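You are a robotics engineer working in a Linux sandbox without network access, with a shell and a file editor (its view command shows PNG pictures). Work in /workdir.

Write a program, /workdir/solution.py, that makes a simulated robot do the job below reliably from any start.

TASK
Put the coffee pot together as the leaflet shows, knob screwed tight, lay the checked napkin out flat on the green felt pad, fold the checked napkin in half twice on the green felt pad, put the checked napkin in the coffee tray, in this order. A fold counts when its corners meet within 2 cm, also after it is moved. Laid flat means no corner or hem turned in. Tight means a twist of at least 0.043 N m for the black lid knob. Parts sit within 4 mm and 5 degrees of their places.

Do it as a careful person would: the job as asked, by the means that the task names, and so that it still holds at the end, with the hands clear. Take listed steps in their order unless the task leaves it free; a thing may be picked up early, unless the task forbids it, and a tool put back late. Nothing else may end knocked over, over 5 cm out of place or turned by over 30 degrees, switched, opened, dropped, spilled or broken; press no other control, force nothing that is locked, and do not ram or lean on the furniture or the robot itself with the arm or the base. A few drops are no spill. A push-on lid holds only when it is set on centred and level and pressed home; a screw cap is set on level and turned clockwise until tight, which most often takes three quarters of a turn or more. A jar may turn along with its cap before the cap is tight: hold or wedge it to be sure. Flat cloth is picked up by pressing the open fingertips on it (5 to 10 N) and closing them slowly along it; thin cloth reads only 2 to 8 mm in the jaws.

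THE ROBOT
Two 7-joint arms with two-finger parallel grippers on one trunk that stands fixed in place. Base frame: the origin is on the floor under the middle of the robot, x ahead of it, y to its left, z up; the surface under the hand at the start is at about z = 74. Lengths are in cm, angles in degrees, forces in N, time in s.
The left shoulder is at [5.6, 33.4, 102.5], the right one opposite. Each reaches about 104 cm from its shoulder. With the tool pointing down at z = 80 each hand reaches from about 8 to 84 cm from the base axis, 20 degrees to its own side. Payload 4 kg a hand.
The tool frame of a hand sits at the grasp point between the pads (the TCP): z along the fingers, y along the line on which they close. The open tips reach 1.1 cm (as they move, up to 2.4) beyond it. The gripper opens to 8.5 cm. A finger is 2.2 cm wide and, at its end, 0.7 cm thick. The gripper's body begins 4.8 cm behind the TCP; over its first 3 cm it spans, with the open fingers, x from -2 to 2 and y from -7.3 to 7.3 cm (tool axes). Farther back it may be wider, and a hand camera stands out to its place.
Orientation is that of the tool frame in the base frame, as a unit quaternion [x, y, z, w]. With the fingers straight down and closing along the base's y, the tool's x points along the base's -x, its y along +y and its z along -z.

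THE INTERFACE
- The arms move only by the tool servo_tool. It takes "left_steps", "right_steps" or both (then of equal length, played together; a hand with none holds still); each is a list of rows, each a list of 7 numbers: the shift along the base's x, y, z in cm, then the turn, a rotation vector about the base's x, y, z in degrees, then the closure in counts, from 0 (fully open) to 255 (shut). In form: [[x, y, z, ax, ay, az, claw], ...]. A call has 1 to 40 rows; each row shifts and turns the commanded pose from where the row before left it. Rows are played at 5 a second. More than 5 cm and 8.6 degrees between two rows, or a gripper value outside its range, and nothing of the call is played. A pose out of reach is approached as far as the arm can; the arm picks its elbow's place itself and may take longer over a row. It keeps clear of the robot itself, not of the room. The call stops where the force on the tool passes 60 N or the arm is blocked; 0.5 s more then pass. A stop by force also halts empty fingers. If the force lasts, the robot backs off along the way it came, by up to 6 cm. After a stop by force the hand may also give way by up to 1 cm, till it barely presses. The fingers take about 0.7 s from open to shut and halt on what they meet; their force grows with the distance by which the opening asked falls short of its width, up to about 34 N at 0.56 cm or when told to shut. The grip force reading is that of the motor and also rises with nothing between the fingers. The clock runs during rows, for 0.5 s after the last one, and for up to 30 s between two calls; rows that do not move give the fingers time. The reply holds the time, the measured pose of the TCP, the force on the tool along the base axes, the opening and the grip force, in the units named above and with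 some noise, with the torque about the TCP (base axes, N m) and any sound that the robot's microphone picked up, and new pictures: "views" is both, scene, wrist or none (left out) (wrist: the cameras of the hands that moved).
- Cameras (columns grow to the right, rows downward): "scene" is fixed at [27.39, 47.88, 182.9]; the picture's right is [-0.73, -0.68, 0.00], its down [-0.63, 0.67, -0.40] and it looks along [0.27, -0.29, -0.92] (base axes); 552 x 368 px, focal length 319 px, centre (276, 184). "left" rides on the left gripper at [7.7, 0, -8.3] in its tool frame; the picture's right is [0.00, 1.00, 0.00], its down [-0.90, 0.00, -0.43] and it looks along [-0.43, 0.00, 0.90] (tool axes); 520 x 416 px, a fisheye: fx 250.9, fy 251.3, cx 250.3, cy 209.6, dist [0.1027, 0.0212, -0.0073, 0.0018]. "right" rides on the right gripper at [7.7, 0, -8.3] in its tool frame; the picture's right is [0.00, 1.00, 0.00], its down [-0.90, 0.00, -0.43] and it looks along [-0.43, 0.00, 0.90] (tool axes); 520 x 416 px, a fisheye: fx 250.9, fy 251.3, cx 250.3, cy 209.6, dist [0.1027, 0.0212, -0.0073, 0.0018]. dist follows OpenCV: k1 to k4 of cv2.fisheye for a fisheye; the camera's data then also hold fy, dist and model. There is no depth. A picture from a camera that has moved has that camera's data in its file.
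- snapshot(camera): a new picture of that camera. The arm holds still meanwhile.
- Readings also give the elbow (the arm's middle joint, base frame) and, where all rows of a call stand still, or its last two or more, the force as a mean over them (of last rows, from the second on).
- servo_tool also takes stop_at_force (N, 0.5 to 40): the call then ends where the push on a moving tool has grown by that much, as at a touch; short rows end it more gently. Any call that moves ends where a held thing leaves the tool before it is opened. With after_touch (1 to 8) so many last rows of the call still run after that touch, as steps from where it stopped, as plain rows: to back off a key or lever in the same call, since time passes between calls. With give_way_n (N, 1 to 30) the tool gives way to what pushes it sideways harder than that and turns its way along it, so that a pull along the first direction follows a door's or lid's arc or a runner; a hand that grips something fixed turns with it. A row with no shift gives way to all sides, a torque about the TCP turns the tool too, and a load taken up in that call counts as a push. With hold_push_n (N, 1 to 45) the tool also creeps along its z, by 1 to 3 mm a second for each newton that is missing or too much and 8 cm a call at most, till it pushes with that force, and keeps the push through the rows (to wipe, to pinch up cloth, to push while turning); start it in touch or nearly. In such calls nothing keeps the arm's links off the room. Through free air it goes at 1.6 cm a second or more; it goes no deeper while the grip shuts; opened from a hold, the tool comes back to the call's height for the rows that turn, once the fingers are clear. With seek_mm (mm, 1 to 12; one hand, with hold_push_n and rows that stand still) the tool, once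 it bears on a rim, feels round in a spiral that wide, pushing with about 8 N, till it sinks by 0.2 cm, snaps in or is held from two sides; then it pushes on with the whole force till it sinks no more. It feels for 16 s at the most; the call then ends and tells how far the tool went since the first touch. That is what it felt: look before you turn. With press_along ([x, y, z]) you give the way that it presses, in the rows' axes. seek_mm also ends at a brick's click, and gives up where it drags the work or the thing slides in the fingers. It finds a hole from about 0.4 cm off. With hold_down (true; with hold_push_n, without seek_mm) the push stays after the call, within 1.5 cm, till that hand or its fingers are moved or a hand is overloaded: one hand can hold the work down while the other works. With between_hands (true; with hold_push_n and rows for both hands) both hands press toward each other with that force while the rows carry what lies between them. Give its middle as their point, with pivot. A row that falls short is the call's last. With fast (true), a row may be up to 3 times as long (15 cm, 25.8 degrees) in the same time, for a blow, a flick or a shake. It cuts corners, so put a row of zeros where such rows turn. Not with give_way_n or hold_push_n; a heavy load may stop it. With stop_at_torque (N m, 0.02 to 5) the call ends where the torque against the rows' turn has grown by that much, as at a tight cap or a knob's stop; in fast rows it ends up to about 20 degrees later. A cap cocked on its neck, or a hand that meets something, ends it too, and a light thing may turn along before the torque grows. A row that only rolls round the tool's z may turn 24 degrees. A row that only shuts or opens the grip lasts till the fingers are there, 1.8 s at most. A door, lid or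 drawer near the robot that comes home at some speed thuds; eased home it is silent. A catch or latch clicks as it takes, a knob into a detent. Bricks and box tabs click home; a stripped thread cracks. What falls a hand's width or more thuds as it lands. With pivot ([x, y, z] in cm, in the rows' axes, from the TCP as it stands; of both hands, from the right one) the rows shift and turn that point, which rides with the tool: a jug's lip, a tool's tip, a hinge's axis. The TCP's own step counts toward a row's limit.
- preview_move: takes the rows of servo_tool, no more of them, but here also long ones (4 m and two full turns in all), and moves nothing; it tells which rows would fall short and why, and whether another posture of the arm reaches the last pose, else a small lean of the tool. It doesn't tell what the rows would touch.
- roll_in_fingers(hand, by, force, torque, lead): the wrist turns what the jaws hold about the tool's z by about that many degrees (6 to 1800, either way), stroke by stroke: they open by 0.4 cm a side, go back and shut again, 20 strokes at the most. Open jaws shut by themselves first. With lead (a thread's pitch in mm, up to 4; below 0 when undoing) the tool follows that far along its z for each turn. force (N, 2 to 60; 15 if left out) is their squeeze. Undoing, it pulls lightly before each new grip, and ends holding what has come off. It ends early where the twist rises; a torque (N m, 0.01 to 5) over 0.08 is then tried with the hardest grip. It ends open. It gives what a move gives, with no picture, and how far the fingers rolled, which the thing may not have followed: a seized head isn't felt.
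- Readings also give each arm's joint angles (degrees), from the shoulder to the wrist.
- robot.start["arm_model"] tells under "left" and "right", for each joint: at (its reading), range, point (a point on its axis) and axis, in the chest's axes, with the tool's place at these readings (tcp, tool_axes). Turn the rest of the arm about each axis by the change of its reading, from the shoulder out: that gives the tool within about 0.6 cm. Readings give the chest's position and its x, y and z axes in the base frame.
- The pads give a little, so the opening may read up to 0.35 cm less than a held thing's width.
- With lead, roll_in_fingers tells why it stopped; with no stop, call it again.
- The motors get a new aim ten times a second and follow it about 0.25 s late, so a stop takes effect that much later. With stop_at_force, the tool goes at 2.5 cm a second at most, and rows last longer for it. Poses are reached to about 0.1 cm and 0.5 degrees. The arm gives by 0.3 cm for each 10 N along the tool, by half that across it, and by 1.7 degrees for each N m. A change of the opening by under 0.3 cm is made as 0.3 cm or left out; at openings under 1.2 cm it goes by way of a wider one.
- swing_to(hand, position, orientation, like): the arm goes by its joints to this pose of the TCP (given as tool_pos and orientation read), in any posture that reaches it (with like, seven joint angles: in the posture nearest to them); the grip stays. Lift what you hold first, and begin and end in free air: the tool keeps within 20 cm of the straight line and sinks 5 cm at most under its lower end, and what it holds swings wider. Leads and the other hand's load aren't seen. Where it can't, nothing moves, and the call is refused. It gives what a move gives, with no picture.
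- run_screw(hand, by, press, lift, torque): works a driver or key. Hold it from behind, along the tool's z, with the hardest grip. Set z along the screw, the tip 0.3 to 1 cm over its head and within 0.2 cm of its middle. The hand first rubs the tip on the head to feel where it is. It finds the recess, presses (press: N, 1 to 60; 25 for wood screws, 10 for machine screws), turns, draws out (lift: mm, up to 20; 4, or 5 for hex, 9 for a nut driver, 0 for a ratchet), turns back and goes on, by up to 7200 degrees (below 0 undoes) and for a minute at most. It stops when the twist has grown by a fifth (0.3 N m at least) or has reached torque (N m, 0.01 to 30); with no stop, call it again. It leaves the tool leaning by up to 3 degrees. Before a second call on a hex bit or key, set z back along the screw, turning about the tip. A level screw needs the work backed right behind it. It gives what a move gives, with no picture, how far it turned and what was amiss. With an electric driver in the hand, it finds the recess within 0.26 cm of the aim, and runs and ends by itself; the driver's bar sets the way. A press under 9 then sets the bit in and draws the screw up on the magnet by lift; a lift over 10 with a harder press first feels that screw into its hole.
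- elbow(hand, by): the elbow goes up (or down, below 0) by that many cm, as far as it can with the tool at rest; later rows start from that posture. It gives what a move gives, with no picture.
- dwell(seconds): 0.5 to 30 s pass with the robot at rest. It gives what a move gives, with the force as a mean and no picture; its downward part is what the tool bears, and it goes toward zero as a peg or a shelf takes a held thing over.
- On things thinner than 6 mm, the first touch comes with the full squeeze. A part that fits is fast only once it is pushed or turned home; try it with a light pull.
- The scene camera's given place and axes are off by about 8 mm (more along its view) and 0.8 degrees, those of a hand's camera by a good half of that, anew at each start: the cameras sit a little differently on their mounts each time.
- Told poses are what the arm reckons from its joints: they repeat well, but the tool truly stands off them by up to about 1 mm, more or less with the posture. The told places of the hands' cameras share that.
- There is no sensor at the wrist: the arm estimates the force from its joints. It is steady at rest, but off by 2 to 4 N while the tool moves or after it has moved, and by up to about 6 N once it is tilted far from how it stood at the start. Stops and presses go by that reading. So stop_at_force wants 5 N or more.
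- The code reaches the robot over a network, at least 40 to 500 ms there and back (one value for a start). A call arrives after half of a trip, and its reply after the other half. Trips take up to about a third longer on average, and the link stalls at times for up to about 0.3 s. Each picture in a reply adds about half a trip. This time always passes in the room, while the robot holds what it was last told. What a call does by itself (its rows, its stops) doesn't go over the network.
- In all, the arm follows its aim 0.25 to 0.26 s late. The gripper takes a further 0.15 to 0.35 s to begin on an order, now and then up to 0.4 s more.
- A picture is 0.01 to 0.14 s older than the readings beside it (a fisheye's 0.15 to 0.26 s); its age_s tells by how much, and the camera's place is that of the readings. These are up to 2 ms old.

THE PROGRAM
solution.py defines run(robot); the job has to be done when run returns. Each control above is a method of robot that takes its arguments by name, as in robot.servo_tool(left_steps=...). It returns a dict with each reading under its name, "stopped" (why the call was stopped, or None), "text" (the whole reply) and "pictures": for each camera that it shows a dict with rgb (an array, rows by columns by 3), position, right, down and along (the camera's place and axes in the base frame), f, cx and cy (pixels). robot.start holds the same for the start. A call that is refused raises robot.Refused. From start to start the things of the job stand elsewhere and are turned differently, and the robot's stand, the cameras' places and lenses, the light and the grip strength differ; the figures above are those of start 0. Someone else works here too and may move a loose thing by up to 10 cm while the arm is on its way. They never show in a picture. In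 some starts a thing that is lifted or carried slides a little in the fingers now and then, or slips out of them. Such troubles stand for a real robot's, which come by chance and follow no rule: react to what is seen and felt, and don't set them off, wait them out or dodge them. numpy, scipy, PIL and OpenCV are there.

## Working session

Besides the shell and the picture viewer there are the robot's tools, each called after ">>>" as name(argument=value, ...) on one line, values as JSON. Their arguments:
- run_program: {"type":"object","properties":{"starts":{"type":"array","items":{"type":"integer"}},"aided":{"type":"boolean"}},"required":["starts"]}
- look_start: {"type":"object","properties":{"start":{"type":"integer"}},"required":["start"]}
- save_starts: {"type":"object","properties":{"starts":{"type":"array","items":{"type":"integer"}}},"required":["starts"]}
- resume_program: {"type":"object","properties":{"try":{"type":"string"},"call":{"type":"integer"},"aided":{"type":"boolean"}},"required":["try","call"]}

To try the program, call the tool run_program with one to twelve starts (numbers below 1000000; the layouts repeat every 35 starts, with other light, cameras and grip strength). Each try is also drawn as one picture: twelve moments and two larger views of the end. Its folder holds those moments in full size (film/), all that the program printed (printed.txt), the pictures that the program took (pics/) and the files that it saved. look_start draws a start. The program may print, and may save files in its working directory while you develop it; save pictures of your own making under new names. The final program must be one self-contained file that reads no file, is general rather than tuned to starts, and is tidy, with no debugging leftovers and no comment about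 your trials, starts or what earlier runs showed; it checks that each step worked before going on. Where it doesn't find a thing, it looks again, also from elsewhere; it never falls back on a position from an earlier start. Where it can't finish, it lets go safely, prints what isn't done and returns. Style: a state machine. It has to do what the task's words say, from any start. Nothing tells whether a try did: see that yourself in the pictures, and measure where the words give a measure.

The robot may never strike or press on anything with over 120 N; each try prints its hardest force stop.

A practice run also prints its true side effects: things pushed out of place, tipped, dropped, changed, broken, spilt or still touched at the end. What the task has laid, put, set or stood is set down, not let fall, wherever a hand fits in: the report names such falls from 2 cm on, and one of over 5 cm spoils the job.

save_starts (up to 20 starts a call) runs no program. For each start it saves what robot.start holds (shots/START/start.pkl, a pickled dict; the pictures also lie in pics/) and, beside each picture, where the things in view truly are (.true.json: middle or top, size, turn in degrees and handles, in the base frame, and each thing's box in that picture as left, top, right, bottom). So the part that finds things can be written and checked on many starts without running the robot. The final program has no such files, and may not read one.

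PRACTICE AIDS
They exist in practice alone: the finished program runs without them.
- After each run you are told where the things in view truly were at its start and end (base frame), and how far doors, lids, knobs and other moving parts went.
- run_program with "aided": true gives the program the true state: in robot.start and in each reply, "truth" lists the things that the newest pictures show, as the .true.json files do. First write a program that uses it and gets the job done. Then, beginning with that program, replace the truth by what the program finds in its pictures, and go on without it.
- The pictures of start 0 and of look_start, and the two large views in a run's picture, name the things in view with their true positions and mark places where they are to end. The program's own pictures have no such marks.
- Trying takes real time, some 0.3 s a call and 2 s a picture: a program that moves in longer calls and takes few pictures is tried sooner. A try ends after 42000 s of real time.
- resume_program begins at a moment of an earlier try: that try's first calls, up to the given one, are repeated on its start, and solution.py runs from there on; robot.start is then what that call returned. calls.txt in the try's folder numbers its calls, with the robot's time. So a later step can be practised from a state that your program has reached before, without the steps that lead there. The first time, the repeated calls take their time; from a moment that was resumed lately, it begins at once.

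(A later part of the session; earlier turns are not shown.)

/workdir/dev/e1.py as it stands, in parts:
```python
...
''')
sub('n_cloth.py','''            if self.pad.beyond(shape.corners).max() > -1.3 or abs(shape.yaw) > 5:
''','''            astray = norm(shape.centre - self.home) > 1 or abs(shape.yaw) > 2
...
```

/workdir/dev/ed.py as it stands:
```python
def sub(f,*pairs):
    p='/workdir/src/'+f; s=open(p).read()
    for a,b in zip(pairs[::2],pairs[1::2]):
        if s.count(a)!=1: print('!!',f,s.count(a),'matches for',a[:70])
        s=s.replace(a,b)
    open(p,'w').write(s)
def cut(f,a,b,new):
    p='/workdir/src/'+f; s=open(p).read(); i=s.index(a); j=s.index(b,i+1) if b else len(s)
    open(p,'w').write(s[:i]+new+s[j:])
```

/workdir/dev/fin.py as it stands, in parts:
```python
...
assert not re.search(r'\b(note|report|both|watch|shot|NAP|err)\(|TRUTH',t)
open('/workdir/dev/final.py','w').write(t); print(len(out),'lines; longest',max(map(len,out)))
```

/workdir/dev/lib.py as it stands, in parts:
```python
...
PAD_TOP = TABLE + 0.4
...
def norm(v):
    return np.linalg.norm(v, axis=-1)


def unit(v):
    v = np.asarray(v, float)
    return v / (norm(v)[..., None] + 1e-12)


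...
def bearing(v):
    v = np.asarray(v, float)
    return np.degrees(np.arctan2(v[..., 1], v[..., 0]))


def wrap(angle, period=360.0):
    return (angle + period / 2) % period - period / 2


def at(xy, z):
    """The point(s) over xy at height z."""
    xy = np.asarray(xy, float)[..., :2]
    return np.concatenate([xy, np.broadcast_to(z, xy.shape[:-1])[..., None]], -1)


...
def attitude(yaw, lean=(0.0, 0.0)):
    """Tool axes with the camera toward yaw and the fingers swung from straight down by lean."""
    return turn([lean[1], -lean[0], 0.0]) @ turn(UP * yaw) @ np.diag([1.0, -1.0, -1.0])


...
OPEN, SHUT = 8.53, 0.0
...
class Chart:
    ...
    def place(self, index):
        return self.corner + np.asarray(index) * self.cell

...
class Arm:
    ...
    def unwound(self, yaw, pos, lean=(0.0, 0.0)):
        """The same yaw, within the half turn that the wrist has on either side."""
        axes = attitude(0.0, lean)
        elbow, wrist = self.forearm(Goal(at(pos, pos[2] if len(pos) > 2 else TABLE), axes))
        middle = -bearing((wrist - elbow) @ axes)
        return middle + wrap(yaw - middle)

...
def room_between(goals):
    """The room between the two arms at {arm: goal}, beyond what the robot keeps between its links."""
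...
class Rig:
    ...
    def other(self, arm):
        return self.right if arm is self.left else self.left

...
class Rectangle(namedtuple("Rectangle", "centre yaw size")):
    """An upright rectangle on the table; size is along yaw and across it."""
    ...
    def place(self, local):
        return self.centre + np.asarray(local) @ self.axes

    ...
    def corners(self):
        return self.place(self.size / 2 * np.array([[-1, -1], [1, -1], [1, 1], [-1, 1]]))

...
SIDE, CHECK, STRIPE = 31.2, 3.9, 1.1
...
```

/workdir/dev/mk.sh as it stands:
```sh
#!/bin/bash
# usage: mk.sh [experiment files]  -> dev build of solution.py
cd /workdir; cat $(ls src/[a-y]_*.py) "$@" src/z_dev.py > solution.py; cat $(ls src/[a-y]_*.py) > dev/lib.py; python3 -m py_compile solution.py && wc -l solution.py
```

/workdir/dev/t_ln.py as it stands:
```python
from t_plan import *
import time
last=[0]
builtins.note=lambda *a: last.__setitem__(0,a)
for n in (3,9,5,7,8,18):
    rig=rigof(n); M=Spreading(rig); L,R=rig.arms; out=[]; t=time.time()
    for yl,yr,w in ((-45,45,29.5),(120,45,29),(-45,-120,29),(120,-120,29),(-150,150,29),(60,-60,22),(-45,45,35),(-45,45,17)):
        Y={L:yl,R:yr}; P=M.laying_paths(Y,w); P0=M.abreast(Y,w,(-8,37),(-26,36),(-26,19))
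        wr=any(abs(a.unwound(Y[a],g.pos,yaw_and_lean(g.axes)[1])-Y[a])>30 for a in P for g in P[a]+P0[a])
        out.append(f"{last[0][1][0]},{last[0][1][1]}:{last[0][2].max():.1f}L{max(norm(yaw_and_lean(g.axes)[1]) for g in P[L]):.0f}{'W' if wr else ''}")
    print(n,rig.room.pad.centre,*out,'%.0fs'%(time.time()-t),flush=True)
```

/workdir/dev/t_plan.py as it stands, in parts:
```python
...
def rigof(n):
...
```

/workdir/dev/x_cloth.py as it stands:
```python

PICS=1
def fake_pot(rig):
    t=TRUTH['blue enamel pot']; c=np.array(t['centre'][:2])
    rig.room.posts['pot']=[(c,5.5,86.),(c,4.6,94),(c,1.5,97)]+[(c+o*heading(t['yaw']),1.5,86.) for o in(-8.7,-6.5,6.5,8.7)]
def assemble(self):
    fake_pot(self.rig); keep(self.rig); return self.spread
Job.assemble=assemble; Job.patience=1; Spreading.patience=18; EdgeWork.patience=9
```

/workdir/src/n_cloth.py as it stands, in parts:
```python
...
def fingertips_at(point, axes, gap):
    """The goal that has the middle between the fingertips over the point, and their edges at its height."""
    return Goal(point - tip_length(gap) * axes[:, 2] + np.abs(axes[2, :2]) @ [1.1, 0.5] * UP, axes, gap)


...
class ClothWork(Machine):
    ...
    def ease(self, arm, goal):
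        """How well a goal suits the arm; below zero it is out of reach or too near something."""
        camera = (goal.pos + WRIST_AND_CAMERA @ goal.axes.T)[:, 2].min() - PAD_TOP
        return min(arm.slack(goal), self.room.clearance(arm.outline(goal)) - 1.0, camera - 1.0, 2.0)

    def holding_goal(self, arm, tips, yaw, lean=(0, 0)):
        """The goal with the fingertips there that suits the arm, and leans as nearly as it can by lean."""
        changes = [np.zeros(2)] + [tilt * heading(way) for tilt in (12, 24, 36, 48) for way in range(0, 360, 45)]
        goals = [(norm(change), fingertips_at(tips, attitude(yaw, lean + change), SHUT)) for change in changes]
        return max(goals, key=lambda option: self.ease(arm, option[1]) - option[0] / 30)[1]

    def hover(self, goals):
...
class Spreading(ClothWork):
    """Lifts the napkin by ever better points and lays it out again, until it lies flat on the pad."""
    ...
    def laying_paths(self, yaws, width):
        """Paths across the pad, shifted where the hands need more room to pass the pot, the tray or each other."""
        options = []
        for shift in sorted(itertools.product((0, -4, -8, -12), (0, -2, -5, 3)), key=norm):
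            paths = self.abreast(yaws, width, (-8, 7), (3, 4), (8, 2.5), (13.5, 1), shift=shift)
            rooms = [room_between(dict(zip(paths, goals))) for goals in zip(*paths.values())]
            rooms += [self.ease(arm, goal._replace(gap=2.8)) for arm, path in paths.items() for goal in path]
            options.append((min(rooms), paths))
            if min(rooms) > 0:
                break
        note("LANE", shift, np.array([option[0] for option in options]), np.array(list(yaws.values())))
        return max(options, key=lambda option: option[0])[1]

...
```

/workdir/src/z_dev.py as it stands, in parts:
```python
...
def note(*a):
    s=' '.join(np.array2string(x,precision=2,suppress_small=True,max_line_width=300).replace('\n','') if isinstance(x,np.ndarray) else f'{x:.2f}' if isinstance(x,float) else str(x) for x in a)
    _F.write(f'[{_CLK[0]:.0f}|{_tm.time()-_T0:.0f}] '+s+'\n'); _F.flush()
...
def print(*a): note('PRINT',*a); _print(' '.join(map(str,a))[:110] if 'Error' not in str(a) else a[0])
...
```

```bash
cd /workdir; python3 - <<'E'
import sys; sys.path.insert(0,'/workdir/dev')
from ed import *
sub('n_cloth.py','''        goals = [(norm(change), fingertips_at(tips, attitude(yaw, lean + change), SHUT)) for change in changes]
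''','''        goals = [(norm(change), fingertips_at(tips, attitude(yaw, lean + change), SHUT)) for change in changes
                 if np.isclose(arm.unwound(yaw, tips, lean + change), arm.unwound(yaw, tips, lean))]
''','options.append((min(rooms), paths))','options.append((min(rooms) - norm(shift) / 20, paths))',
'''            if min(rooms) > 0:
                break
        note("LANE", shift, np.array([option[0] for option in options]), np.array(list(yaws.values())))
''','''            note("LANE", shift, np.array([min(rooms)]), np.array(list(yaws.values())))
            if min(rooms) > 0:
                return paths
''')
E
dev/mk.sh dev/x_cloth.py; cd dev; timeout 590 python3 t_ln.py; cat > t_sm2.py <<'E'
from t_plan import *
for n in range(20):
    rig=rigof(n); self=Spreading(rig); out=[]
    for off in ((-1,-1.2),(1.5,2)):
      sh=Rectangle(rig.room.pad.place(off),0,np.array([SIDE,SIDE]))
      for arm, ends in ((rig.left, (2, 3)), (rig.right, (0, 1))):
        holder = rig.other(arm)
        for corner in sh.corners[list(ends)]:
            inward = unit(sh.centre - corner)
            goal = self.holding_goal(arm, at(corner, PAD_TOP), wrap(bearing(inward) + 90, 180))
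            press = self.holding_goal(holder, at(sh.centre + 14 * inward, PAD_TOP - 0.2), 0, (0, -12 * holder.side))
            G=[goal._replace(pos=goal.pos+at(i*inward,.3)) for i in (7,-1.5)]
            out.append('%.0f/%.1f/%.1f'%(room_between({arm:G[0],holder:press}),min(self.ease(arm,g) for g in G),self.ease(holder,press)))
    print(n,*out)
E
python3 t_sm2.py
```

```text
2214 solution.py
3 [58.   0.3] 0,0:1.8L12 -4,0:0.5L24 0,0:2.0L12 -4,0:0.5L24 0,0:1.7L24 0,0:0.5L24 -4,0:1.9L24 -12,-5:-1.6L0 8s
9 [58.   5.3] 0,0:0.9L24 0,-2:0.0L24 0,0:1.6L24 0,-2:0.4L24 -8,0:1.7L24 0,-2:0.1L12 -12,0:1.8L24 -12,-5:-1.6L0 11s
5 [63.   5.3] 0,0:1.2L24 -4,-2:0.2L24 0,0:1.4L24 -4,-2:0.2L24 0,0:0.5L24 0,-2:0.1L12 0,0:0.8L24 -12,-5:-1.6L12 8s
7 [58.  15.3] 0,0:1.7L24 -8,0:0.5L24 0,0:1.9L24 -4,-2:1.7L24 0,0:1.6L24 0,0:0.7L24 -12,0:1.4L12 -12,-5:-1.6L0 11s
8 [58.  -4.7] 0,0:1.9L12 0,0:0.5L24 0,0:2.0L12 0,0:0.5L24 0,0:2.0L12 0,0:1.7L12 0,0:1.7L12 -12,-5:-1.6L12 6s
18 [58.  15.3] 0,0:1.7L24 0,-2:0.5L24 0,0:1.8L24 0,-2:0.5L24 0,0:1.7L24 0,-2:2.0L12 0,0:1.6L24 -12,-5:-1.6L0 7s
0 11/2.0/2.0 15/2.0/2.0 11/2.0/2.0 13/1.7/2.0 10/-0.1/2.0 14/2.0/2.0 4/2.0/2.0 11/1.6/2.0
1 14/2.0/2.0 15/2.0/2.0 15/2.0/2.0 12/-0.1/2.0 11/1.5/2.0 14/2.0/2.0 9/2.0/1.6 15/0.7/2.0
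2 11/1.2/2.0 15/2.0/2.0 11/2.0/2.0 13/1.5/2.0 -7/1.6/2.0 14/2.0/2.0 4/2.0/2.0 11/2.0/2.0
3 14/1.7/2.0 15/2.0/2.0 12/2.0/2.0 14/1.6/2.0 5/1.6/2.0 15/1.3/2.0 6/2.0/2.0 13/2.0/2.0
4 14/2.0/2.0 15/2.0/2.0 12/2.0/2.0 12/1.3/2.0 12/1.9/2.0 15/2.0/2.0 14/2.0/2.0 12/1.3/2.0
5 12/2.0/2.0 15/1.1/2.0 11/2.0/2.0 13/2.0/2.0 11/1.2/2.0 11/1.9/2.0 10/2.0/1.1 10/2.0/2.0
6 12/1.2/2.0 15/2.0/2.0 12/2.0/2.0 14/1.7/2.0 -1/0.4/2.0 15/2.0/2.0 5/2.0/2.0 13/2.0/2.0
7 11/2.0/2.0 15/2.0/2.0 11/2.0/2.0 5/2.0/2.0 10/-0.1/2.0 14/2.0/2.0 4/2.0/1.9 15/1.5/2.0
8 14/1.6/2.0 15/2.0/2.0 15/2.0/2.0 14/0.9/2.0 5/1.2/2.0 15/2.0/2.0 12/2.0/2.0 12/1.5/2.0
9 12/1.9/2.0 15/2.0/2.0 12/2.0/2.0 5/0.9/2.0 14/0.3/2.0 16/1.9/2.0 5/2.0/1.9 13/2.0/2.0
10 13/2.0/2.0 15/2.0/2.0 15/2.0/2.0 13/1.5/2.0 11/1.9/2.0 14/2.0/2.0 14/2.0/1.7 11/2.0/2.0
11 5/1.9/2.0 15/2.0/2.0 15/2.0/2.0 14/2.0/2.0 -1/0.6/2.0 15/2.0/2.0 6/2.0/2.0 13/2.0/2.0
12 12/2.0/2.0 15/2.0/2.0 12/2.0/2.0 12/0.2/2.0 12/-0.1/2.0 15/1.3/2.0 5/2.0/2.0 12/1.5/2.0
13 14/2.0/2.0 15/2.0/2.0 15/2.0/2.0 13/2.0/2.0 11/1.9/2.0 14/2.0/2.0 14/2.0/2.0 15/1.5/2.0
14 14/1.6/2.0 15/2.0/2.0 12/2.0/2.0 14/0.9/2.0 5/1.6/2.0 14/2.0/2.0 -0/2.0/2.0 13/2.0/2.0
15 14/2.0/2.0 15/2.0/2.0 15/2.0/2.0 14/1.4/2.0 5/1.9/2.0 15/2.0/2.0 5/2.0/2.0 13/1.4/2.0
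16 14/2.0/2.0 15/2.0/2.0 14/2.0/2.0 12/1.0/2.0 13/0.8/2.0 15/1.9/2.0 11/2.0/2.0 12/2.0/2.0
17 12/1.9/2.0 15/2.0/2.0 12/2.0/2.0 14/2.0/2.0 -1/1.9/2.0 16/2.0/2.0 5/2.0/1.9 13/2.0/2.0
18 11/0.9/2.0 15/2.0/2.0 14/2.0/2.0 13/1.7/2.0 5/-0.6/2.0 14/2.0/2.0 4/2.0/2.0 15/1.3/2.0
19 12/2.0/2.0 15/2.0/2.0 15/2.0/2.0 13/1.9/2.0 -1/1.0/2.0 15/2.0/2.0 10/2.0/1.6 13/2.0/2.0
```

```bash
cd /workdir; cat dev/x_asm.py; dev/mk.sh dev/x_asm.py
```

```text
def spread(self): keep(self.rig); self.done=4; return None
Job.spread=spread
2209 solution.py
```

>>> run_program(starts=[179,159,180,182,185,186], aided=true)

```text
start 179: the program ran to its end; ended at 410 s after 174 calls; force stops 0; side effects: none; picture: runs/104_start179/film.png
truly, at the start (base frame, cm): blue enamel pot middle [62.9, 25.7, 80.0], turned 3.0 degrees; filter chamber middle [74.4, 39.5, 78.0], turned -179.0 degrees; coffee tamper middle [64.3, 53.5, 76.7], turned -34.0 degrees; water sieve middle [44.0, 41.1, 74.9], turned 82.0 degrees; enamel lid middle [44.2, 28.9, 75.5], turned -4.0 degrees; black lid knob middle [60.3, 38.9, 75.1], turned -51.0 degrees; checked napkin middle [48.8, -38.3, 75.7], its own corners [[39.8, -28.1, 77.2], [38.9, -34.6, 75.0], [57.0, -41.7, 74.1], [51.0, -33.8, 74.7]], 25% lying open; green felt pad top [58.0, 0.3, 74.4], turned -90.0 degrees; coffee tray top [80.2, -31.1, 74.5], turned -54.0 degrees
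truly, at the end (base frame, cm): blue enamel pot middle [63.0, 25.7, 80.0], turned 3.0 degrees; filter chamber middle [63.4, 25.7, 88.6], turned 161.0 degrees; water sieve middle [63.4, 25.6, 91.9], turned 1.0 degrees; enamel lid middle [63.5, 25.6, 93.5], turned 124.0 degrees; black lid knob middle [63.5, 25.6, 95.7], turned 157.0 degrees; checked napkin middle [48.8, -38.3, 75.7], its own corners [[39.8, -28.1, 77.2], [38.9, -34.6, 75.0], [57.0, -41.7, 74.1], [51.0, -33.8, 74.7]], 25% lying open; green felt pad top [58.0, 0.3, 74.4], turned -90.0 degrees; coffee tray top [80.2, -31.1, 74.5], turned -54.0 degrees

start 159: the program ran to its end; ended at 433 s after 203 calls; force stops 0; side effects: none; picture: runs/104_start159/film.png
truly, at the start (base frame, cm): blue enamel pot middle [71.3, 37.1, 80.0], turned 5.0 degrees; filter chamber middle [74.3, 50.6, 78.0], turned -101.0 degrees; coffee tamper middle [41.0, 57.2, 76.7], turned 55.0 degrees; water sieve middle [48.2, 42.4, 74.9], turned 158.0 degrees; enamel lid middle [68.7, 66.0, 75.5], turned -87.0 degrees; black lid knob middle [58.2, 49.2, 75.1], turned 119.0 degrees; checked napkin middle [48.9, -19.9, 75.5], its own corners [[40.8, -10.1, 74.1], [38.7, -20.4, 74.3], [56.4, -21.4, 74.1], [49.0, -15.1, 74.4]], 23% lying open; green felt pad top [58.0, 10.3, 74.4], turned -90.0 degrees; coffee tray top [83.3, -21.7, 74.5], turned -62.0 degrees
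truly, at the end (base frame, cm): blue enamel pot middle [71.3, 37.1, 80.0], turned 4.0 degrees; filter chamber middle [71.7, 37.2, 88.6], turned -122.0 degrees; enamel lid middle [71.7, 37.1, 93.5], turned 116.0 degrees; black lid knob middle [71.7, 37.1, 95.7], turned 86.0 degrees; checked napkin middle [48.9, -19.9, 75.5], its own corners [[40.8, -10.1, 74.1], [38.7, -20.4, 74.3], [56.4, -21.4, 74.1], [49.0, -15.1, 74.4]], 23% lying open; green felt pad top [58.0, 10.3, 74.4], turned -90.0 degrees; coffee tray top [83.3, -21.7, 74.5], turned -62.0 degrees; leaflet middle [95.4, 22.1, 87.3], turned -90.0 degrees
offer: stopped in row 5 (left hand): the held thing left the tool; the commanded pose is now the measured one

start 180: the program ran to its end; ended at 407 s after 199 calls; force stops 0; side effects: none; picture: runs/104_start180/film.png
truly, at the start (base frame, cm): blue enamel pot middle [67.5, 29.8, 80.0], turned 24.0 degrees; filter chamber middle [75.0, 46.5, 78.0], turned 94.0 degrees; coffee tamper middle [61.5, 45.4, 76.7], turned 124.0 degrees; water sieve middle [51.8, 60.1, 74.9], turned -166.0 degrees; enamel lid middle [47.2, 35.0, 75.5], turned -18.0 degrees; black lid knob middle [51.9, 47.5, 75.1], turned -37.0 degrees; checked napkin middle [56.9, -21.4, 75.5], its own corners [[49.5, -11.1, 74.5], [47.5, -18.6, 75.4], [66.1, -27.6, 74.1], [58.1, -14.6, 75.8]], 24% lying open; green felt pad top [63.0, 5.3, 74.4], turned -90.0 degrees; coffee tray top [89.7, -28.6, 74.5], turned -68.0 degrees
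truly, at the end (base frame, cm): blue enamel pot middle [67.5, 29.9, 80.0], turned 24.0 degrees; filter chamber middle [67.7, 29.9, 88.6], turned 75.0 degrees; enamel lid middle [67.8, 29.9, 93.5], turned 155.0 degrees; black lid knob middle [67.8, 29.9, 95.7], turned -134.0 degrees; checked napkin middle [56.9, -21.4, 75.5], its own corners [[49.5, -11.1, 74.5], [47.5, -18.6, 75.4], [66.1, -27.6, 74.1], [58.1, -14.6, 75.8]], 24% lying open; green felt pad top [63.0, 5.3, 74.4], turned -90.0 degrees; coffee tray top [89.7, -28.6, 74.5], turned -68.0 degrees
offer: stopped in row 5 (left hand): the held thing left the tool; the commanded pose is now the measured one

start 182: the program ran to its end; ended at 383 s after 176 calls; force stops 0; side effects: none; picture: runs/104_start182/film.png
truly, at the start (base frame, cm): blue enamel pot middle [68.4, 40.0, 80.0], turned -3.0 degrees; filter chamber middle [67.9, 52.7, 78.0], turned -81.0 degrees; coffee tamper middle [50.1, 54.6, 76.7], turned 36.0 degrees; water sieve middle [50.0, 67.5, 74.9], turned 104.0 degrees; enamel lid middle [46.3, 39.4, 75.5], turned -94.0 degrees; black lid knob middle [62.7, 63.2, 75.1], turned 28.0 degrees; checked napkin middle [48.9, -18.4, 76.1], its own corners [[41.9, -8.6, 74.1], [40.3, -19.7, 74.1], [50.7, -18.5, 80.0], [50.6, -11.0, 74.1]], 20% lying open; green felt pad top [58.0, 15.3, 74.4], turned -90.0 degrees; coffee tray top [75.4, -18.1, 74.5], turned -87.0 degrees; leaflet middle [91.1, 34.0, 87.3], turned -91.0 degrees
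truly, at the end (base frame, cm): blue enamel pot middle [68.4, 40.0, 80.0], turned -3.0 degrees; filter chamber middle [68.7, 39.9, 88.6], turned -89.0 degrees; water sieve middle [68.7, 39.9, 91.9], turned 55.0 degrees; enamel lid middle [68.6, 39.9, 93.5], turned 123.0 degrees; black lid knob middle [68.6, 39.9, 95.7], turned -63.0 degrees; checked napkin middle [48.9, -18.4, 76.1], its own corners [[41.9, -8.6, 74.1], [40.3, -19.7, 74.1], [50.7, -18.5, 80.0], [50.6, -11.0, 74.1]], 20% lying open; green felt pad top [58.0, 15.3, 74.4], turned -90.0 degrees; coffee tray top [75.4, -18.1, 74.5], turned -87.0 degrees; leaflet middle [91.1, 34.0, 87.3], turned -91.0 degrees; coffee tray middle [75.4, -18.1, 75.5], turned -87.0 degrees

start 185: the program ran to its end; ended at 361 s after 178 calls; force stops 0; side effects: none; picture: runs/104_start185/film.png
truly, at the start (base frame, cm): blue enamel pot middle [69.4, 38.9, 80.0], turned -15.0 degrees; filter chamber middle [72.1, 59.3, 78.0], turned -70.0 degrees; coffee tamper middle [57.6, 63.0, 76.7], turned -3.0 degrees; water sieve middle [50.7, 48.4, 74.9], turned -80.0 degrees; enamel lid middle [48.2, 33.3, 75.5], turned -44.0 degrees; black lid knob middle [46.2, 62.5, 75.1], turned -40.0 degrees; checked napkin middle [56.6, -26.0, 75.5], its own corners [[48.7, -13.9, 74.1], [46.5, -22.2, 74.7], [63.4, -32.3, 74.1], [62.2, -20.2, 74.4]], 31% lying open; green felt pad top [63.0, 10.3, 74.4], turned -90.0 degrees; coffee tray top [82.4, -24.0, 74.5], turned -72.0 degrees
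truly, at the end (base frame, cm): blue enamel pot middle [69.4, 38.9, 80.0], turned -15.0 degrees; filter chamber middle [69.7, 39.0, 88.6], turned -92.0 degrees; enamel lid middle [69.6, 38.9, 93.5], turned 132.0 degrees; black lid knob middle [69.6, 38.9, 95.7], turned -149.0 degrees; checked napkin middle [56.6, -26.0, 75.5], its own corners [[48.7, -13.9, 74.1], [46.5, -22.2, 74.7], [63.4, -32.3, 74.1], [62.2, -20.2, 74.4]], 31% lying open; green felt pad top [63.0, 10.3, 74.4], turned -90.0 degrees; coffee tray top [82.4, -24.0, 74.5], turned -72.0 degrees

start 186: the program ran to its end; ended at 366 s after 174 calls; force stops 0; side effects: none; picture: runs/104_start186/film.png
truly, at the start (base frame, cm): blue enamel pot middle [71.1, 21.6, 80.0], turned 2.0 degrees; filter chamber middle [74.5, 39.7, 78.0], turned -148.0 degrees; coffee tamper middle [48.2, 49.2, 76.7], turned -108.0 degrees; water sieve middle [48.1, 35.1, 74.9], turned -69.0 degrees; enamel lid middle [42.0, 20.2, 75.5], turned -169.0 degrees; black lid knob middle [58.9, 41.3, 75.1], turned 66.0 degrees; checked napkin middle [49.3, -39.8, 75.9], its own corners [[46.1, -30.7, 74.1], [40.6, -36.5, 74.1], [53.1, -41.2, 78.1], [56.5, -35.7, 74.7]], 20% lying open; green felt pad top [58.0, -4.7, 74.4], turned -90.0 degrees; coffee tray top [88.7, -34.3, 74.5], turned -57.0 degrees
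truly, at the end (base frame, cm): blue enamel pot middle [71.1, 21.6, 80.0], turned 2.0 degrees; filter chamber middle [71.4, 21.5, 88.6], turned -170.0 degrees; enamel lid middle [71.5, 21.5, 93.5], turned 12.0 degrees; black lid knob middle [71.5, 21.5, 95.7], turned -32.0 degrees; checked napkin middle [49.3, -39.8, 75.9], its own corners [[46.1, -30.7, 74.1], [40.6, -36.5, 74.1], [53.1, -41.2, 78.1], [56.5, -35.7, 74.7]], 20% lying open; green felt pad top [58.0, -4.7, 74.4], turned -90.0 degrees; coffee tray top [88.7, -34.3, 74.5], turned -57.0 degrees; leaflet middle [94.9, 10.2, 87.3], turned -89.0 degrees
```

```bash
cd /workdir; ls; wc -l src/*; cat dev/mk.sh; cat dev/x_cloth.py; cat dev/x_full.py
```

```text
__pycache__
dev
pics
runs
shots
solution.py
src
start0
    70 src/a_geom.py
   150 src/b_view.py
   253 src/c_arm.py
    98 src/d_table.py
   200 src/e_parts.py
   161 src/f_cloth.py
   520 src/m_job.py
   313 src/n_cloth.py
   301 src/o_fold.py
    66 src/y_run.py
    74 src/z_dev.py
  2206 total
#!/bin/bash
# usage: mk.sh [experiment files]  -> dev build of solution.py
cd /workdir; cat $(ls src/[a-y]_*.py) "$@" src/z_dev.py > solution.py; cat $(ls src/[a-y]_*.py) > dev/lib.py; python3 -m py_compile solution.py && wc -l solution.py

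PICS=1
def fake_pot(rig):
    t=TRUTH['blue enamel pot']; c=np.array(t['centre'][:2])
    rig.room.posts['pot']=[(c,5.5,86.),(c,4.6,94),(c,1.5,97)]+[(c+o*heading(t['yaw']),1.5,86.) for o in(-8.7,-6.5,6.5,8.7)]
def assemble(self):
    fake_pot(self.rig); keep(self.rig); return self.spread
Job.assemble=assemble; Job.patience=1; Spreading.patience=18; EdgeWork.patience=9

PICS=0
_sp=Job.spread
def spread(self): keep(self.rig); return _sp(self)
Job.spread=spread
```

```bash
cd /workdir; cat src/n_cloth.py
```

```text
# ---------------------------------------------------------------- handling the napkin

# A pinch of cloth: the middle between the fingertips, the bearing along which they close, their opening, the roll
# that sets the finger behind that bearing a little lower, and how far the wrist is to turn afterward.
Nip = namedtuple("Nip", "place across gap roll rotation", defaults=(0.0, 0.0))


def fingertips_at(point, axes, gap):
    """The goal that has the middle between the fingertips over the point, and their edges at its height."""
    return Goal(point - tip_length(gap) * axes[:, 2] + np.abs(axes[2, :2]) @ [1.1, 0.5] * UP, axes, gap)


def holds_cloth(arm):
    return arm.asked_gap == SHUT and 0.05 < arm.gap < 1.5


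class ClothWork(Machine):
    """The moves that the machines which handle the napkin share."""

    def __init__(self, rig):
        super().__init__(rig)
        self.pad = rig.room.pad
        self.lookouts = itertools.cycle([self.pad.centre, self.room.tray.centre, *self.pad.place([(-5, -32), (-8, 20)])])

    def ease(self, arm, goal):
        """How well a goal suits the arm; below zero it is out of reach or too near something."""
        camera = (goal.pos + WRIST_AND_CAMERA @ goal.axes.T)[:, 2].min() - PAD_TOP
        return min(arm.slack(goal), self.room.clearance(arm.outline(goal)) - 1.0, camera - 1.0, 2.0)

    def holding_goal(self, arm, tips, yaw, lean=(0, 0)):
        """The goal with the fingertips there that suits the arm, and leans as nearly as it can by lean."""
        changes = [np.zeros(2)] + [tilt * heading(way) for tilt in (12, 24, 36, 48) for way in range(0, 360, 45)]
        goals = [(norm(change), fingertips_at(tips, attitude(yaw, lean + change), SHUT)) for change in changes
                 if np.isclose(arm.unwound(yaw, tips, lean + change), arm.unwound(yaw, tips, lean))]
        return max(goals, key=lambda option: self.ease(arm, option[1]) - option[0] / 30)[1]

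    def hover(self, goals):
        for arm in sorted(goals, key=lambda arm: norm(arm.pos[:2] - self.pad.centre)):
            self.rig.travel(arm, arm.within_reach(goals[arm]._replace(pos=goals[arm].pos + 6 * UP)))

    def check_hold(self, arms):
        if not all(map(holds_cloth, arms)):
            raise Trouble("the fingers do not hold the cloth")

    def bear(self, paths, **options):
        """Carries the cloth along {arm: goals}. Cloth that settles in the jaws stops the robot, so it sets out again."""
        for _ in range(4):
            stopped = self.rig.move(paths, **options)
            if not stopped:
                return
            if max(norm(arm.force) for arm in paths) > 12:
                break
            paths = {arm: path[int(np.argmin([norm(goal.pos - arm.pos) for goal in path])):] for arm, path in paths.items()}
            paths = {arm: path[-min(map(len, paths.values())):] for arm, path in paths.items()}
        raise Trouble(stopped)

    def release(self, arms):
        """Opens the fingers, with the lower one staying where it is, and draws them back."""
        paths = {}
        for arm in arms:
            opened = arm.pos + 1.3 * arm.axes[2, 1] * arm.axes[:, 1]
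            clear = opened - 4.5 * arm.axes[:, 2]
            paths[arm] = [arm.within_reach(Goal(pos, arm.axes, 2.8)) for pos in [opened] * 4 + [clear, clear + 3 * UP]]
        self.bear(paths, step=1.0)

    def shove(self, poses, touches, gap=SHUT, yaw=0):
        """Slides the cloth through the poses (x, y, yaw), pressing lightly at {arm: place on the cloth}."""
        frames = [Rectangle(pose[:2], pose[2], None) for ends in itertools.pairwise(poses) for pose in np.linspace(*ends, 4)]
        paths = {arm: [fingertips_at(at(frame.place(touch), PAD_TOP + 0.25), attitude(frame.yaw + yaw), gap) for frame in frames]
                 for arm, touch in touches.items()}
        self.hover({arm: path[0] for arm, path in paths.items()})
        self.rig.move({arm: [Goal(path[0].pos + UP), path[0]] for arm, path in paths.items()})
        self.rig.move({arm: [path[0]] * 2 + path for arm, path in paths.items()}, step=1.0, hold_push_n=7)
        self.rig.move({arm: [Goal(arm.pos + 5 * UP)] for arm in paths})

    def view_napkin(self):
        self.park(self.rig.left)
        lean = np.interp(self.room.napkin[0], [64, 88], [8, 30])
        return self.rig.look(self.rig.right, viewpoint(at(self.room.napkin - [4, 0], PAD_TOP), 42, 0, (lean, 0)))

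    def look_at_cloth(self):
        """Looks where the napkin is expected, and from there on until all of it is in the picture."""
        for _ in range(4):
            view = self.view_napkin()
            try:
                cloth = Cloth(view, self.room.napkin, self.room)
            except Trouble:
                self.room.napkin = next(self.lookouts)
                continue
            astray, self.room.napkin = norm(cloth.centre - self.room.napkin), cloth.centre
            if astray < (15 if cloth.whole else 4):
                return cloth
        raise Trouble("the napkin is not in sight")

    def abandon(self):
        """Sets down whatever cloth is still held before it lets go."""
        holders = [arm for arm in self.rig.arms if holds_cloth(arm) and arm.pos[2] > PAD_TOP + 8]
        for height in range(5, 25, 3) if holders else ():
            onto_table = max(self.pad.centre[0] - 8 - min(arm.pos[0] for arm in holders), 0)
            goals = {arm: arm.goal._replace(pos=at(arm.pos[:2] + [onto_table, 0], PAD_TOP + height)) for arm in holders}
            if all(self.ease(arm, goal) > 0 for arm, goal in goals.items()):
                self.rig.move({arm: [goal] for arm, goal in goals.items()}, step=2)
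                break
        super().abandon()

    def recover(self):
        self.abandon()
        for arm in self.rig.arms:
            self.park(arm)
        return self.begin


class Spreading(ClothWork):
    """Lifts the napkin by ever better points and lays it out again, until it lies flat on the pad."""

    patience = 48

    def __init__(self, rig):
        super().__init__(rig)
        self.home = self.pad.place([-1, -1.2])
        self.cloth = self.shape = self.plan = None
        self.misses = self.strokes = 0
        self.laid = False
        self.areas = []
        self.chance = np.random.default_rng(0)

    def nip_at(self, tip):
        """A pinch of the very tip, with one finger beside the cloth; after a miss, askew or with both fingers on it."""
        inside, skew, gap, roll = ((1.6, 0, 4.6, 2.5), (1.5, 25, 5, 2), (1.5, -25, 5, 2), (4, 45, 4, 0))[self.misses % 4]
        return Nip(tip.place + inside * heading(tip.inward + skew * (roll > 0)), tip.inward + skew, gap, roll)

    def worth(self, one, other):
        """How good two tips are to lift the napkin by.

        Best are the two ends of one hem. Where a last flaw persists, those that have trailed so far take their turn.
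        """
        span = other.place - one.place
        beside = np.mean((self.cloth.cells - one.place) @ heading(bearing(span) + 90) > 0)
        beside = min(beside, 1 - beside)
        if not 17 < norm(span) < 38 or beside > 0.3:
            return -np.inf
        corners = np.clip((np.array([one.likeness, other.likeness]) - 0.3) / 0.45, 0, 1)
        one_hem = corners.min() * (abs(one.stripes - other.stripes) == 1)
        persists = sum(area > 0.8 * SIDE ** 2 for area in self.areas) > 2
        return (corners.sum() + 0.5 * one_hem - 1.5 * beside + min(norm(span), 30) / 30 + 0.3 * abs(unit(span)[1])
                - (one.place[0] + other.place[0]) / (20 if persists else 400) + 0.2 * max(self.misses - 1, 0) * self.chance.normal())

    def pinch_options(self, arm, nip):
        """(merit, goal) for each way in which the arm can make the nip."""
        ground = min(self.room.ground(nip.place + out * heading(nip.across)) for out in (-2.5, 2.5))
        for yaw, tilt in itertools.product((nip.across - 90, nip.across + 90), range(-36, 37, 12)):
            lean = tilt * heading(nip.across - 90) + nip.roll * heading(nip.across)
            goal = fingertips_at(at(nip.place, ground + 0.05), attitude(yaw, lean), nip.gap)
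            ease = min(arm.slack(goal._replace(pos=goal.pos + 3 * UP)), self.ease(arm, goal))
            wound = abs(arm.unwound(yaw, nip.place) + nip.rotation + 15 * arm.side)
            if ease > 0:
                yield ease - abs(tilt) / 6 - max(wound - 100, 0) / 15, goal

    def plan_pinch(self, nips):
        """The easiest {arm: goal} for the pinches {arm: nip}; None if there is none."""
        plans = []
        for choice in itertools.product(*(self.pinch_options(arm, nip) for arm, nip in nips.items())):
            merits, goals = zip(*choice)
            plans.append((sum(merits), dict(zip(nips, goals))))
        return next((goals for _, goals in sorted(plans, key=lambda plan: -plan[0]) if room_between(goals) > 1), None)

    def plan_lay(self, one, other):
        """The pinches of two tips, and how far each hand then turns for the napkin to trail toward the robot."""
        for left, right in sorted(((one, other), (other, one)), key=lambda pair: -pair[0].place[1]):
            swing = wrap(90 - bearing(left.place - right.place))
            turned_over = (self.cloth.centre - right.place) @ heading(-swing) > 0
            nips = {self.rig.left: self.nip_at(left), self.rig.right: self.nip_at(right)}
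            rotations = {arm: swing - turned_over * np.clip(2 * wrap(nip.across + swing), -80, 80) for arm, nip in nips.items()}
            nips = {arm: nip._replace(rotation=rotations[arm]) for arm, nip in nips.items()}
            if abs(swing) < 115 and (goals := self.plan_pinch(nips)):
                note("plan", swing, turned_over)
                return goals, rotations
        return None

    def pinch(self, goals):
        """Presses the open fingertips on the cloth at {arm: goal}, shuts them slowly and lifts a little."""
        self.misses += 1
        self.hover(goals)
        self.rig.move({arm: [goal._replace(pos=goal.pos + UP), goal] for arm, goal in goals.items()})
        for share in (0.35, 0.0):
            rows = {arm: [[0.0, 0.0, -0.001 * bool(k), 0.0, 0.0, 0.0, counts(np.interp(k, [0, 5], [arm.gap, share * goal.gap]))]
                          for k in range(8)] for arm, goal in goals.items()}
            self.rig.play(rows, hold_push_n=7)
        self.bear({arm: [Goal(goal.pos + 3 * UP)] for arm, goal in goals.items()}, step=1.5)
        note("pinched", [arm.gap for arm in goals], "variant", self.misses - 1)
        self.check_hold(goals)

    def abreast(self, yaws, width, *stations, shift=(0, 0)):
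        """Paths that take the hands, turned to {arm: yaw} and so wide apart, through the stations (ahead on the pad, height)."""
        middle = self.pad.centre + [0, min(14.7 - width / 2, -0.7)] + shift
        return {arm: [self.holding_goal(arm, at(middle + [x, arm.side * width / 2], PAD_TOP + z), yaw) for x, z in stations]
                for arm, yaw in yaws.items()}

    def laying_paths(self, yaws, width):
        """Paths across the pad, shifted where the hands need more room to pass the pot, the tray or each other."""
        options = []
        for shift in sorted(itertools.product((0, -4, -8, -12), (0, -2, -5, 3)), key=norm):
            paths = self.abreast(yaws, width, (-8, 7), (3, 4), (8, 2.5), (13.5, 1), shift=shift)
            rooms = [room_between(dict(zip(paths, goals))) for goals in zip(*paths.values())]
            rooms += [self.ease(arm, goal._replace(gap=2.8)) for arm, path in paths.items() for goal in path]
            options.append((min(rooms) - norm(shift) / 20, paths))
            note("LANE", shift, np.array([min(rooms)]), np.array(list(yaws.values())))
            if min(rooms) > 0:
                return paths
        return max(options, key=lambda option: option[0])[1]

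    # The states.

    def begin(self):
        self.laid = False
        return self.assess

    def assess(self):
        self.cloth = cloth = self.look_at_cloth()
        self.shape = shape = cloth.quadrangle()
        note("CLOTH area", cloth.area, "open", TRUTH.get("checked napkin", {}).get("lies_open"), shape.hems, shape.missing, shape.waviness, TRUTH.get("checked napkin", {}).get("own_corners"))
        if self.laid and np.abs(shape.hems - SIDE).max() < 1.5 and shape.waviness < 1.6 and shape.missing.max() < 3.5:
            astray = norm(shape.centre - self.home) > 1 or abs(shape.yaw) > 2
            if abs(shape.yaw) > 5 or (astray and self.pad.beyond(shape.corners).max() > -1.3):
                return self.square_up
            if shape.missing.max() < (0.8 + 0.1 * min(self.visits["smooth"], 5) if self.strokes else CURLED) and shape.waviness < 1.0:
                return None
            if shape.missing.max() >= CURLED and self.strokes < 2:
                return self.smooth
        self.strokes = 0
        self.areas.append(cloth.area)
        stuck = len(self.areas) > 3 and max(self.areas[-3:]) < min(self.areas[-4] + 40, 0.7 * SIDE ** 2)
        if cloth.area > 0.31 * SIDE ** 2 and not stuck:
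            pairs = [(self.worth(*pair), pair) for pair in itertools.combinations(cloth.tips(), 2)]
            for worth, pair in sorted(pairs, key=lambda option: -option[0]):
                self.plan = np.isfinite(worth) and self.plan_lay(*pair)
                if self.plan:
                    note("PAIR", min(t.likeness for t in pair) > .55, *pair)
                    return self.lay_by_two
        self.areas.clear()
        return self.lay_by_one

    def lay_by_one(self):
        """Hangs the napkin from one tip, which undoes its tangles, and draws it out along the pad."""
        arm, middle = self.rig.right, self.cloth.centre
        tips = sorted(self.cloth.tips(), key=lambda tip: -max(tip.likeness, 0.5) + (self.misses > 1) * self.chance.normal())
        nips = [self.nip_at(tip)._replace(rotation=wrap(-90 - tip.inward, 180)) for tip in tips]
        inner = sorted(self.cloth.cells[::len(self.cloth.cells) // 40 + 1], key=lambda place: norm(place - middle))
        for nip in nips + [Nip(place, bearing(arm.outward(place)) + 90, 5) for place in inner]:
            if goals := self.plan_pinch({arm: nip}):
                break
        else:
            raise Trouble("no part of the napkin is within reach")
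        note("ONE", Tip(nip.place - 1.6 * heading(nip.across), float(nip.across), 0.0, 0))
        self.pinch(goals)
        yaw = yaw_and_lean(arm.axes)[0] + nip.rotation
        end = at(self.pad.centre + [-3, 14], PAD_TOP + 1)
        way = [at(nip.place, PAD_TOP + 36), end + [0, -45, 46], end + [0, -22, 23], end]
        self.bear({arm: [self.holding_goal(arm, point, yaw) for point in way[:2]]}, rest=3)
        self.check_hold([arm])
        self.bear({arm: [self.holding_goal(arm, point, yaw) for point in way[2:]]}, step=3.5)
        self.release([arm])
        self.misses = 0
        self.room.napkin = end[:2] + [0, -18]
        return self.assess

    def lay_by_two(self):
        """Hangs the napkin from two tips, pulls it taut, and draws it onto the pad over the table's edge."""
        rig, (goals, rotations) = self.rig, self.plan
        self.pinch(goals)
        self.room.napkin = self.pad.centre
        yaws = {arm: arm.unwound(yaw_and_lean(arm.axes)[0], arm.pos) for arm in goals}
        between = (rig.left.pos + rig.right.pos) / 2
        width = max(norm(rig.left.fingertips - rig.right.fingertips) - 2, 17)
        self.bear({arm: [arm.within_reach(Goal(at(0.95 * arm.pos + 0.05 * between, PAD_TOP + 14), arm.axes))] for arm in goals})
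        self.check_hold(goals)
        yaws = {arm: np.clip(yaw + rotations[arm] + 15 * arm.side, -135, 135) - 15 * arm.side for arm, yaw in yaws.items()}
        self.bear(self.abreast(yaws, width, (-8, 37)), rest=2)
        self.check_hold(goals)
        rig.move({rig.right: [Goal(rig.right.pos + [0, width - 42, 0])]}, step=0.4, stop_at_force=7)
        width = min(norm(rig.left.fingertips - rig.right.fingertips) - 0.6, 35)
        note("STRETCH", width + 0.6, rig.left.force, rig.right.force)
        self.check_hold(goals)
        self.bear(self.abreast(yaws, width, (TABLE_EDGE - 4, 36), (TABLE_EDGE - 4, 19)), step=3, rest=3)
        self.bear(self.laying_paths(yaws, width), step=2.5)
        self.release(goals)
        self.misses, self.laid = 0, True
        return self.assess

    def square_up(self):
        """Presses lightly with both hands, and so slides the napkin straight and to the middle of the pad."""
        self.shove([[*self.shape.centre, self.shape.yaw], [*self.home, self.pad.yaw]],
                   {arm: [0, 10 * arm.side] for arm in self.rig.arms})
        self.room.napkin = self.pad.centre
        return self.assess

    def smooth(self):
        """Strokes the curled corners out toward their tips, while the other hand holds the napkin down."""
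        for arm, ends in ((self.rig.left, (2, 3)), (self.rig.right, (0, 1))):
            holder = self.rig.other(arm)
            for corner in (self.shape.corners[k] for k in ends if self.shape.missing[k] >= CURLED):
                inward = unit(self.shape.centre - corner)
                goal = self.holding_goal(arm, at(corner, PAD_TOP), wrap(bearing(inward) + 90, 180))
                press = self.holding_goal(holder, at(self.shape.centre + 14 * inward, PAD_TOP - 0.2), 0, (0, -12 * holder.side))
                stations = (7, 1.5), (7, 0.35), (3, 0.35), (0, 0.25), (-1.5, 0.25), (-1.5, 3)
                paths = {arm: [goal._replace(pos=goal.pos + at(inside * inward, height)) for inside, height in stations],
                         holder: [press._replace(pos=press.pos + height * UP) for _, height in stations]}
                self.hover({hand: path[1] for hand, path in paths.items()})
                self.rig.move(paths, step=1.2)
        self.strokes += 1
        return self.assess
```

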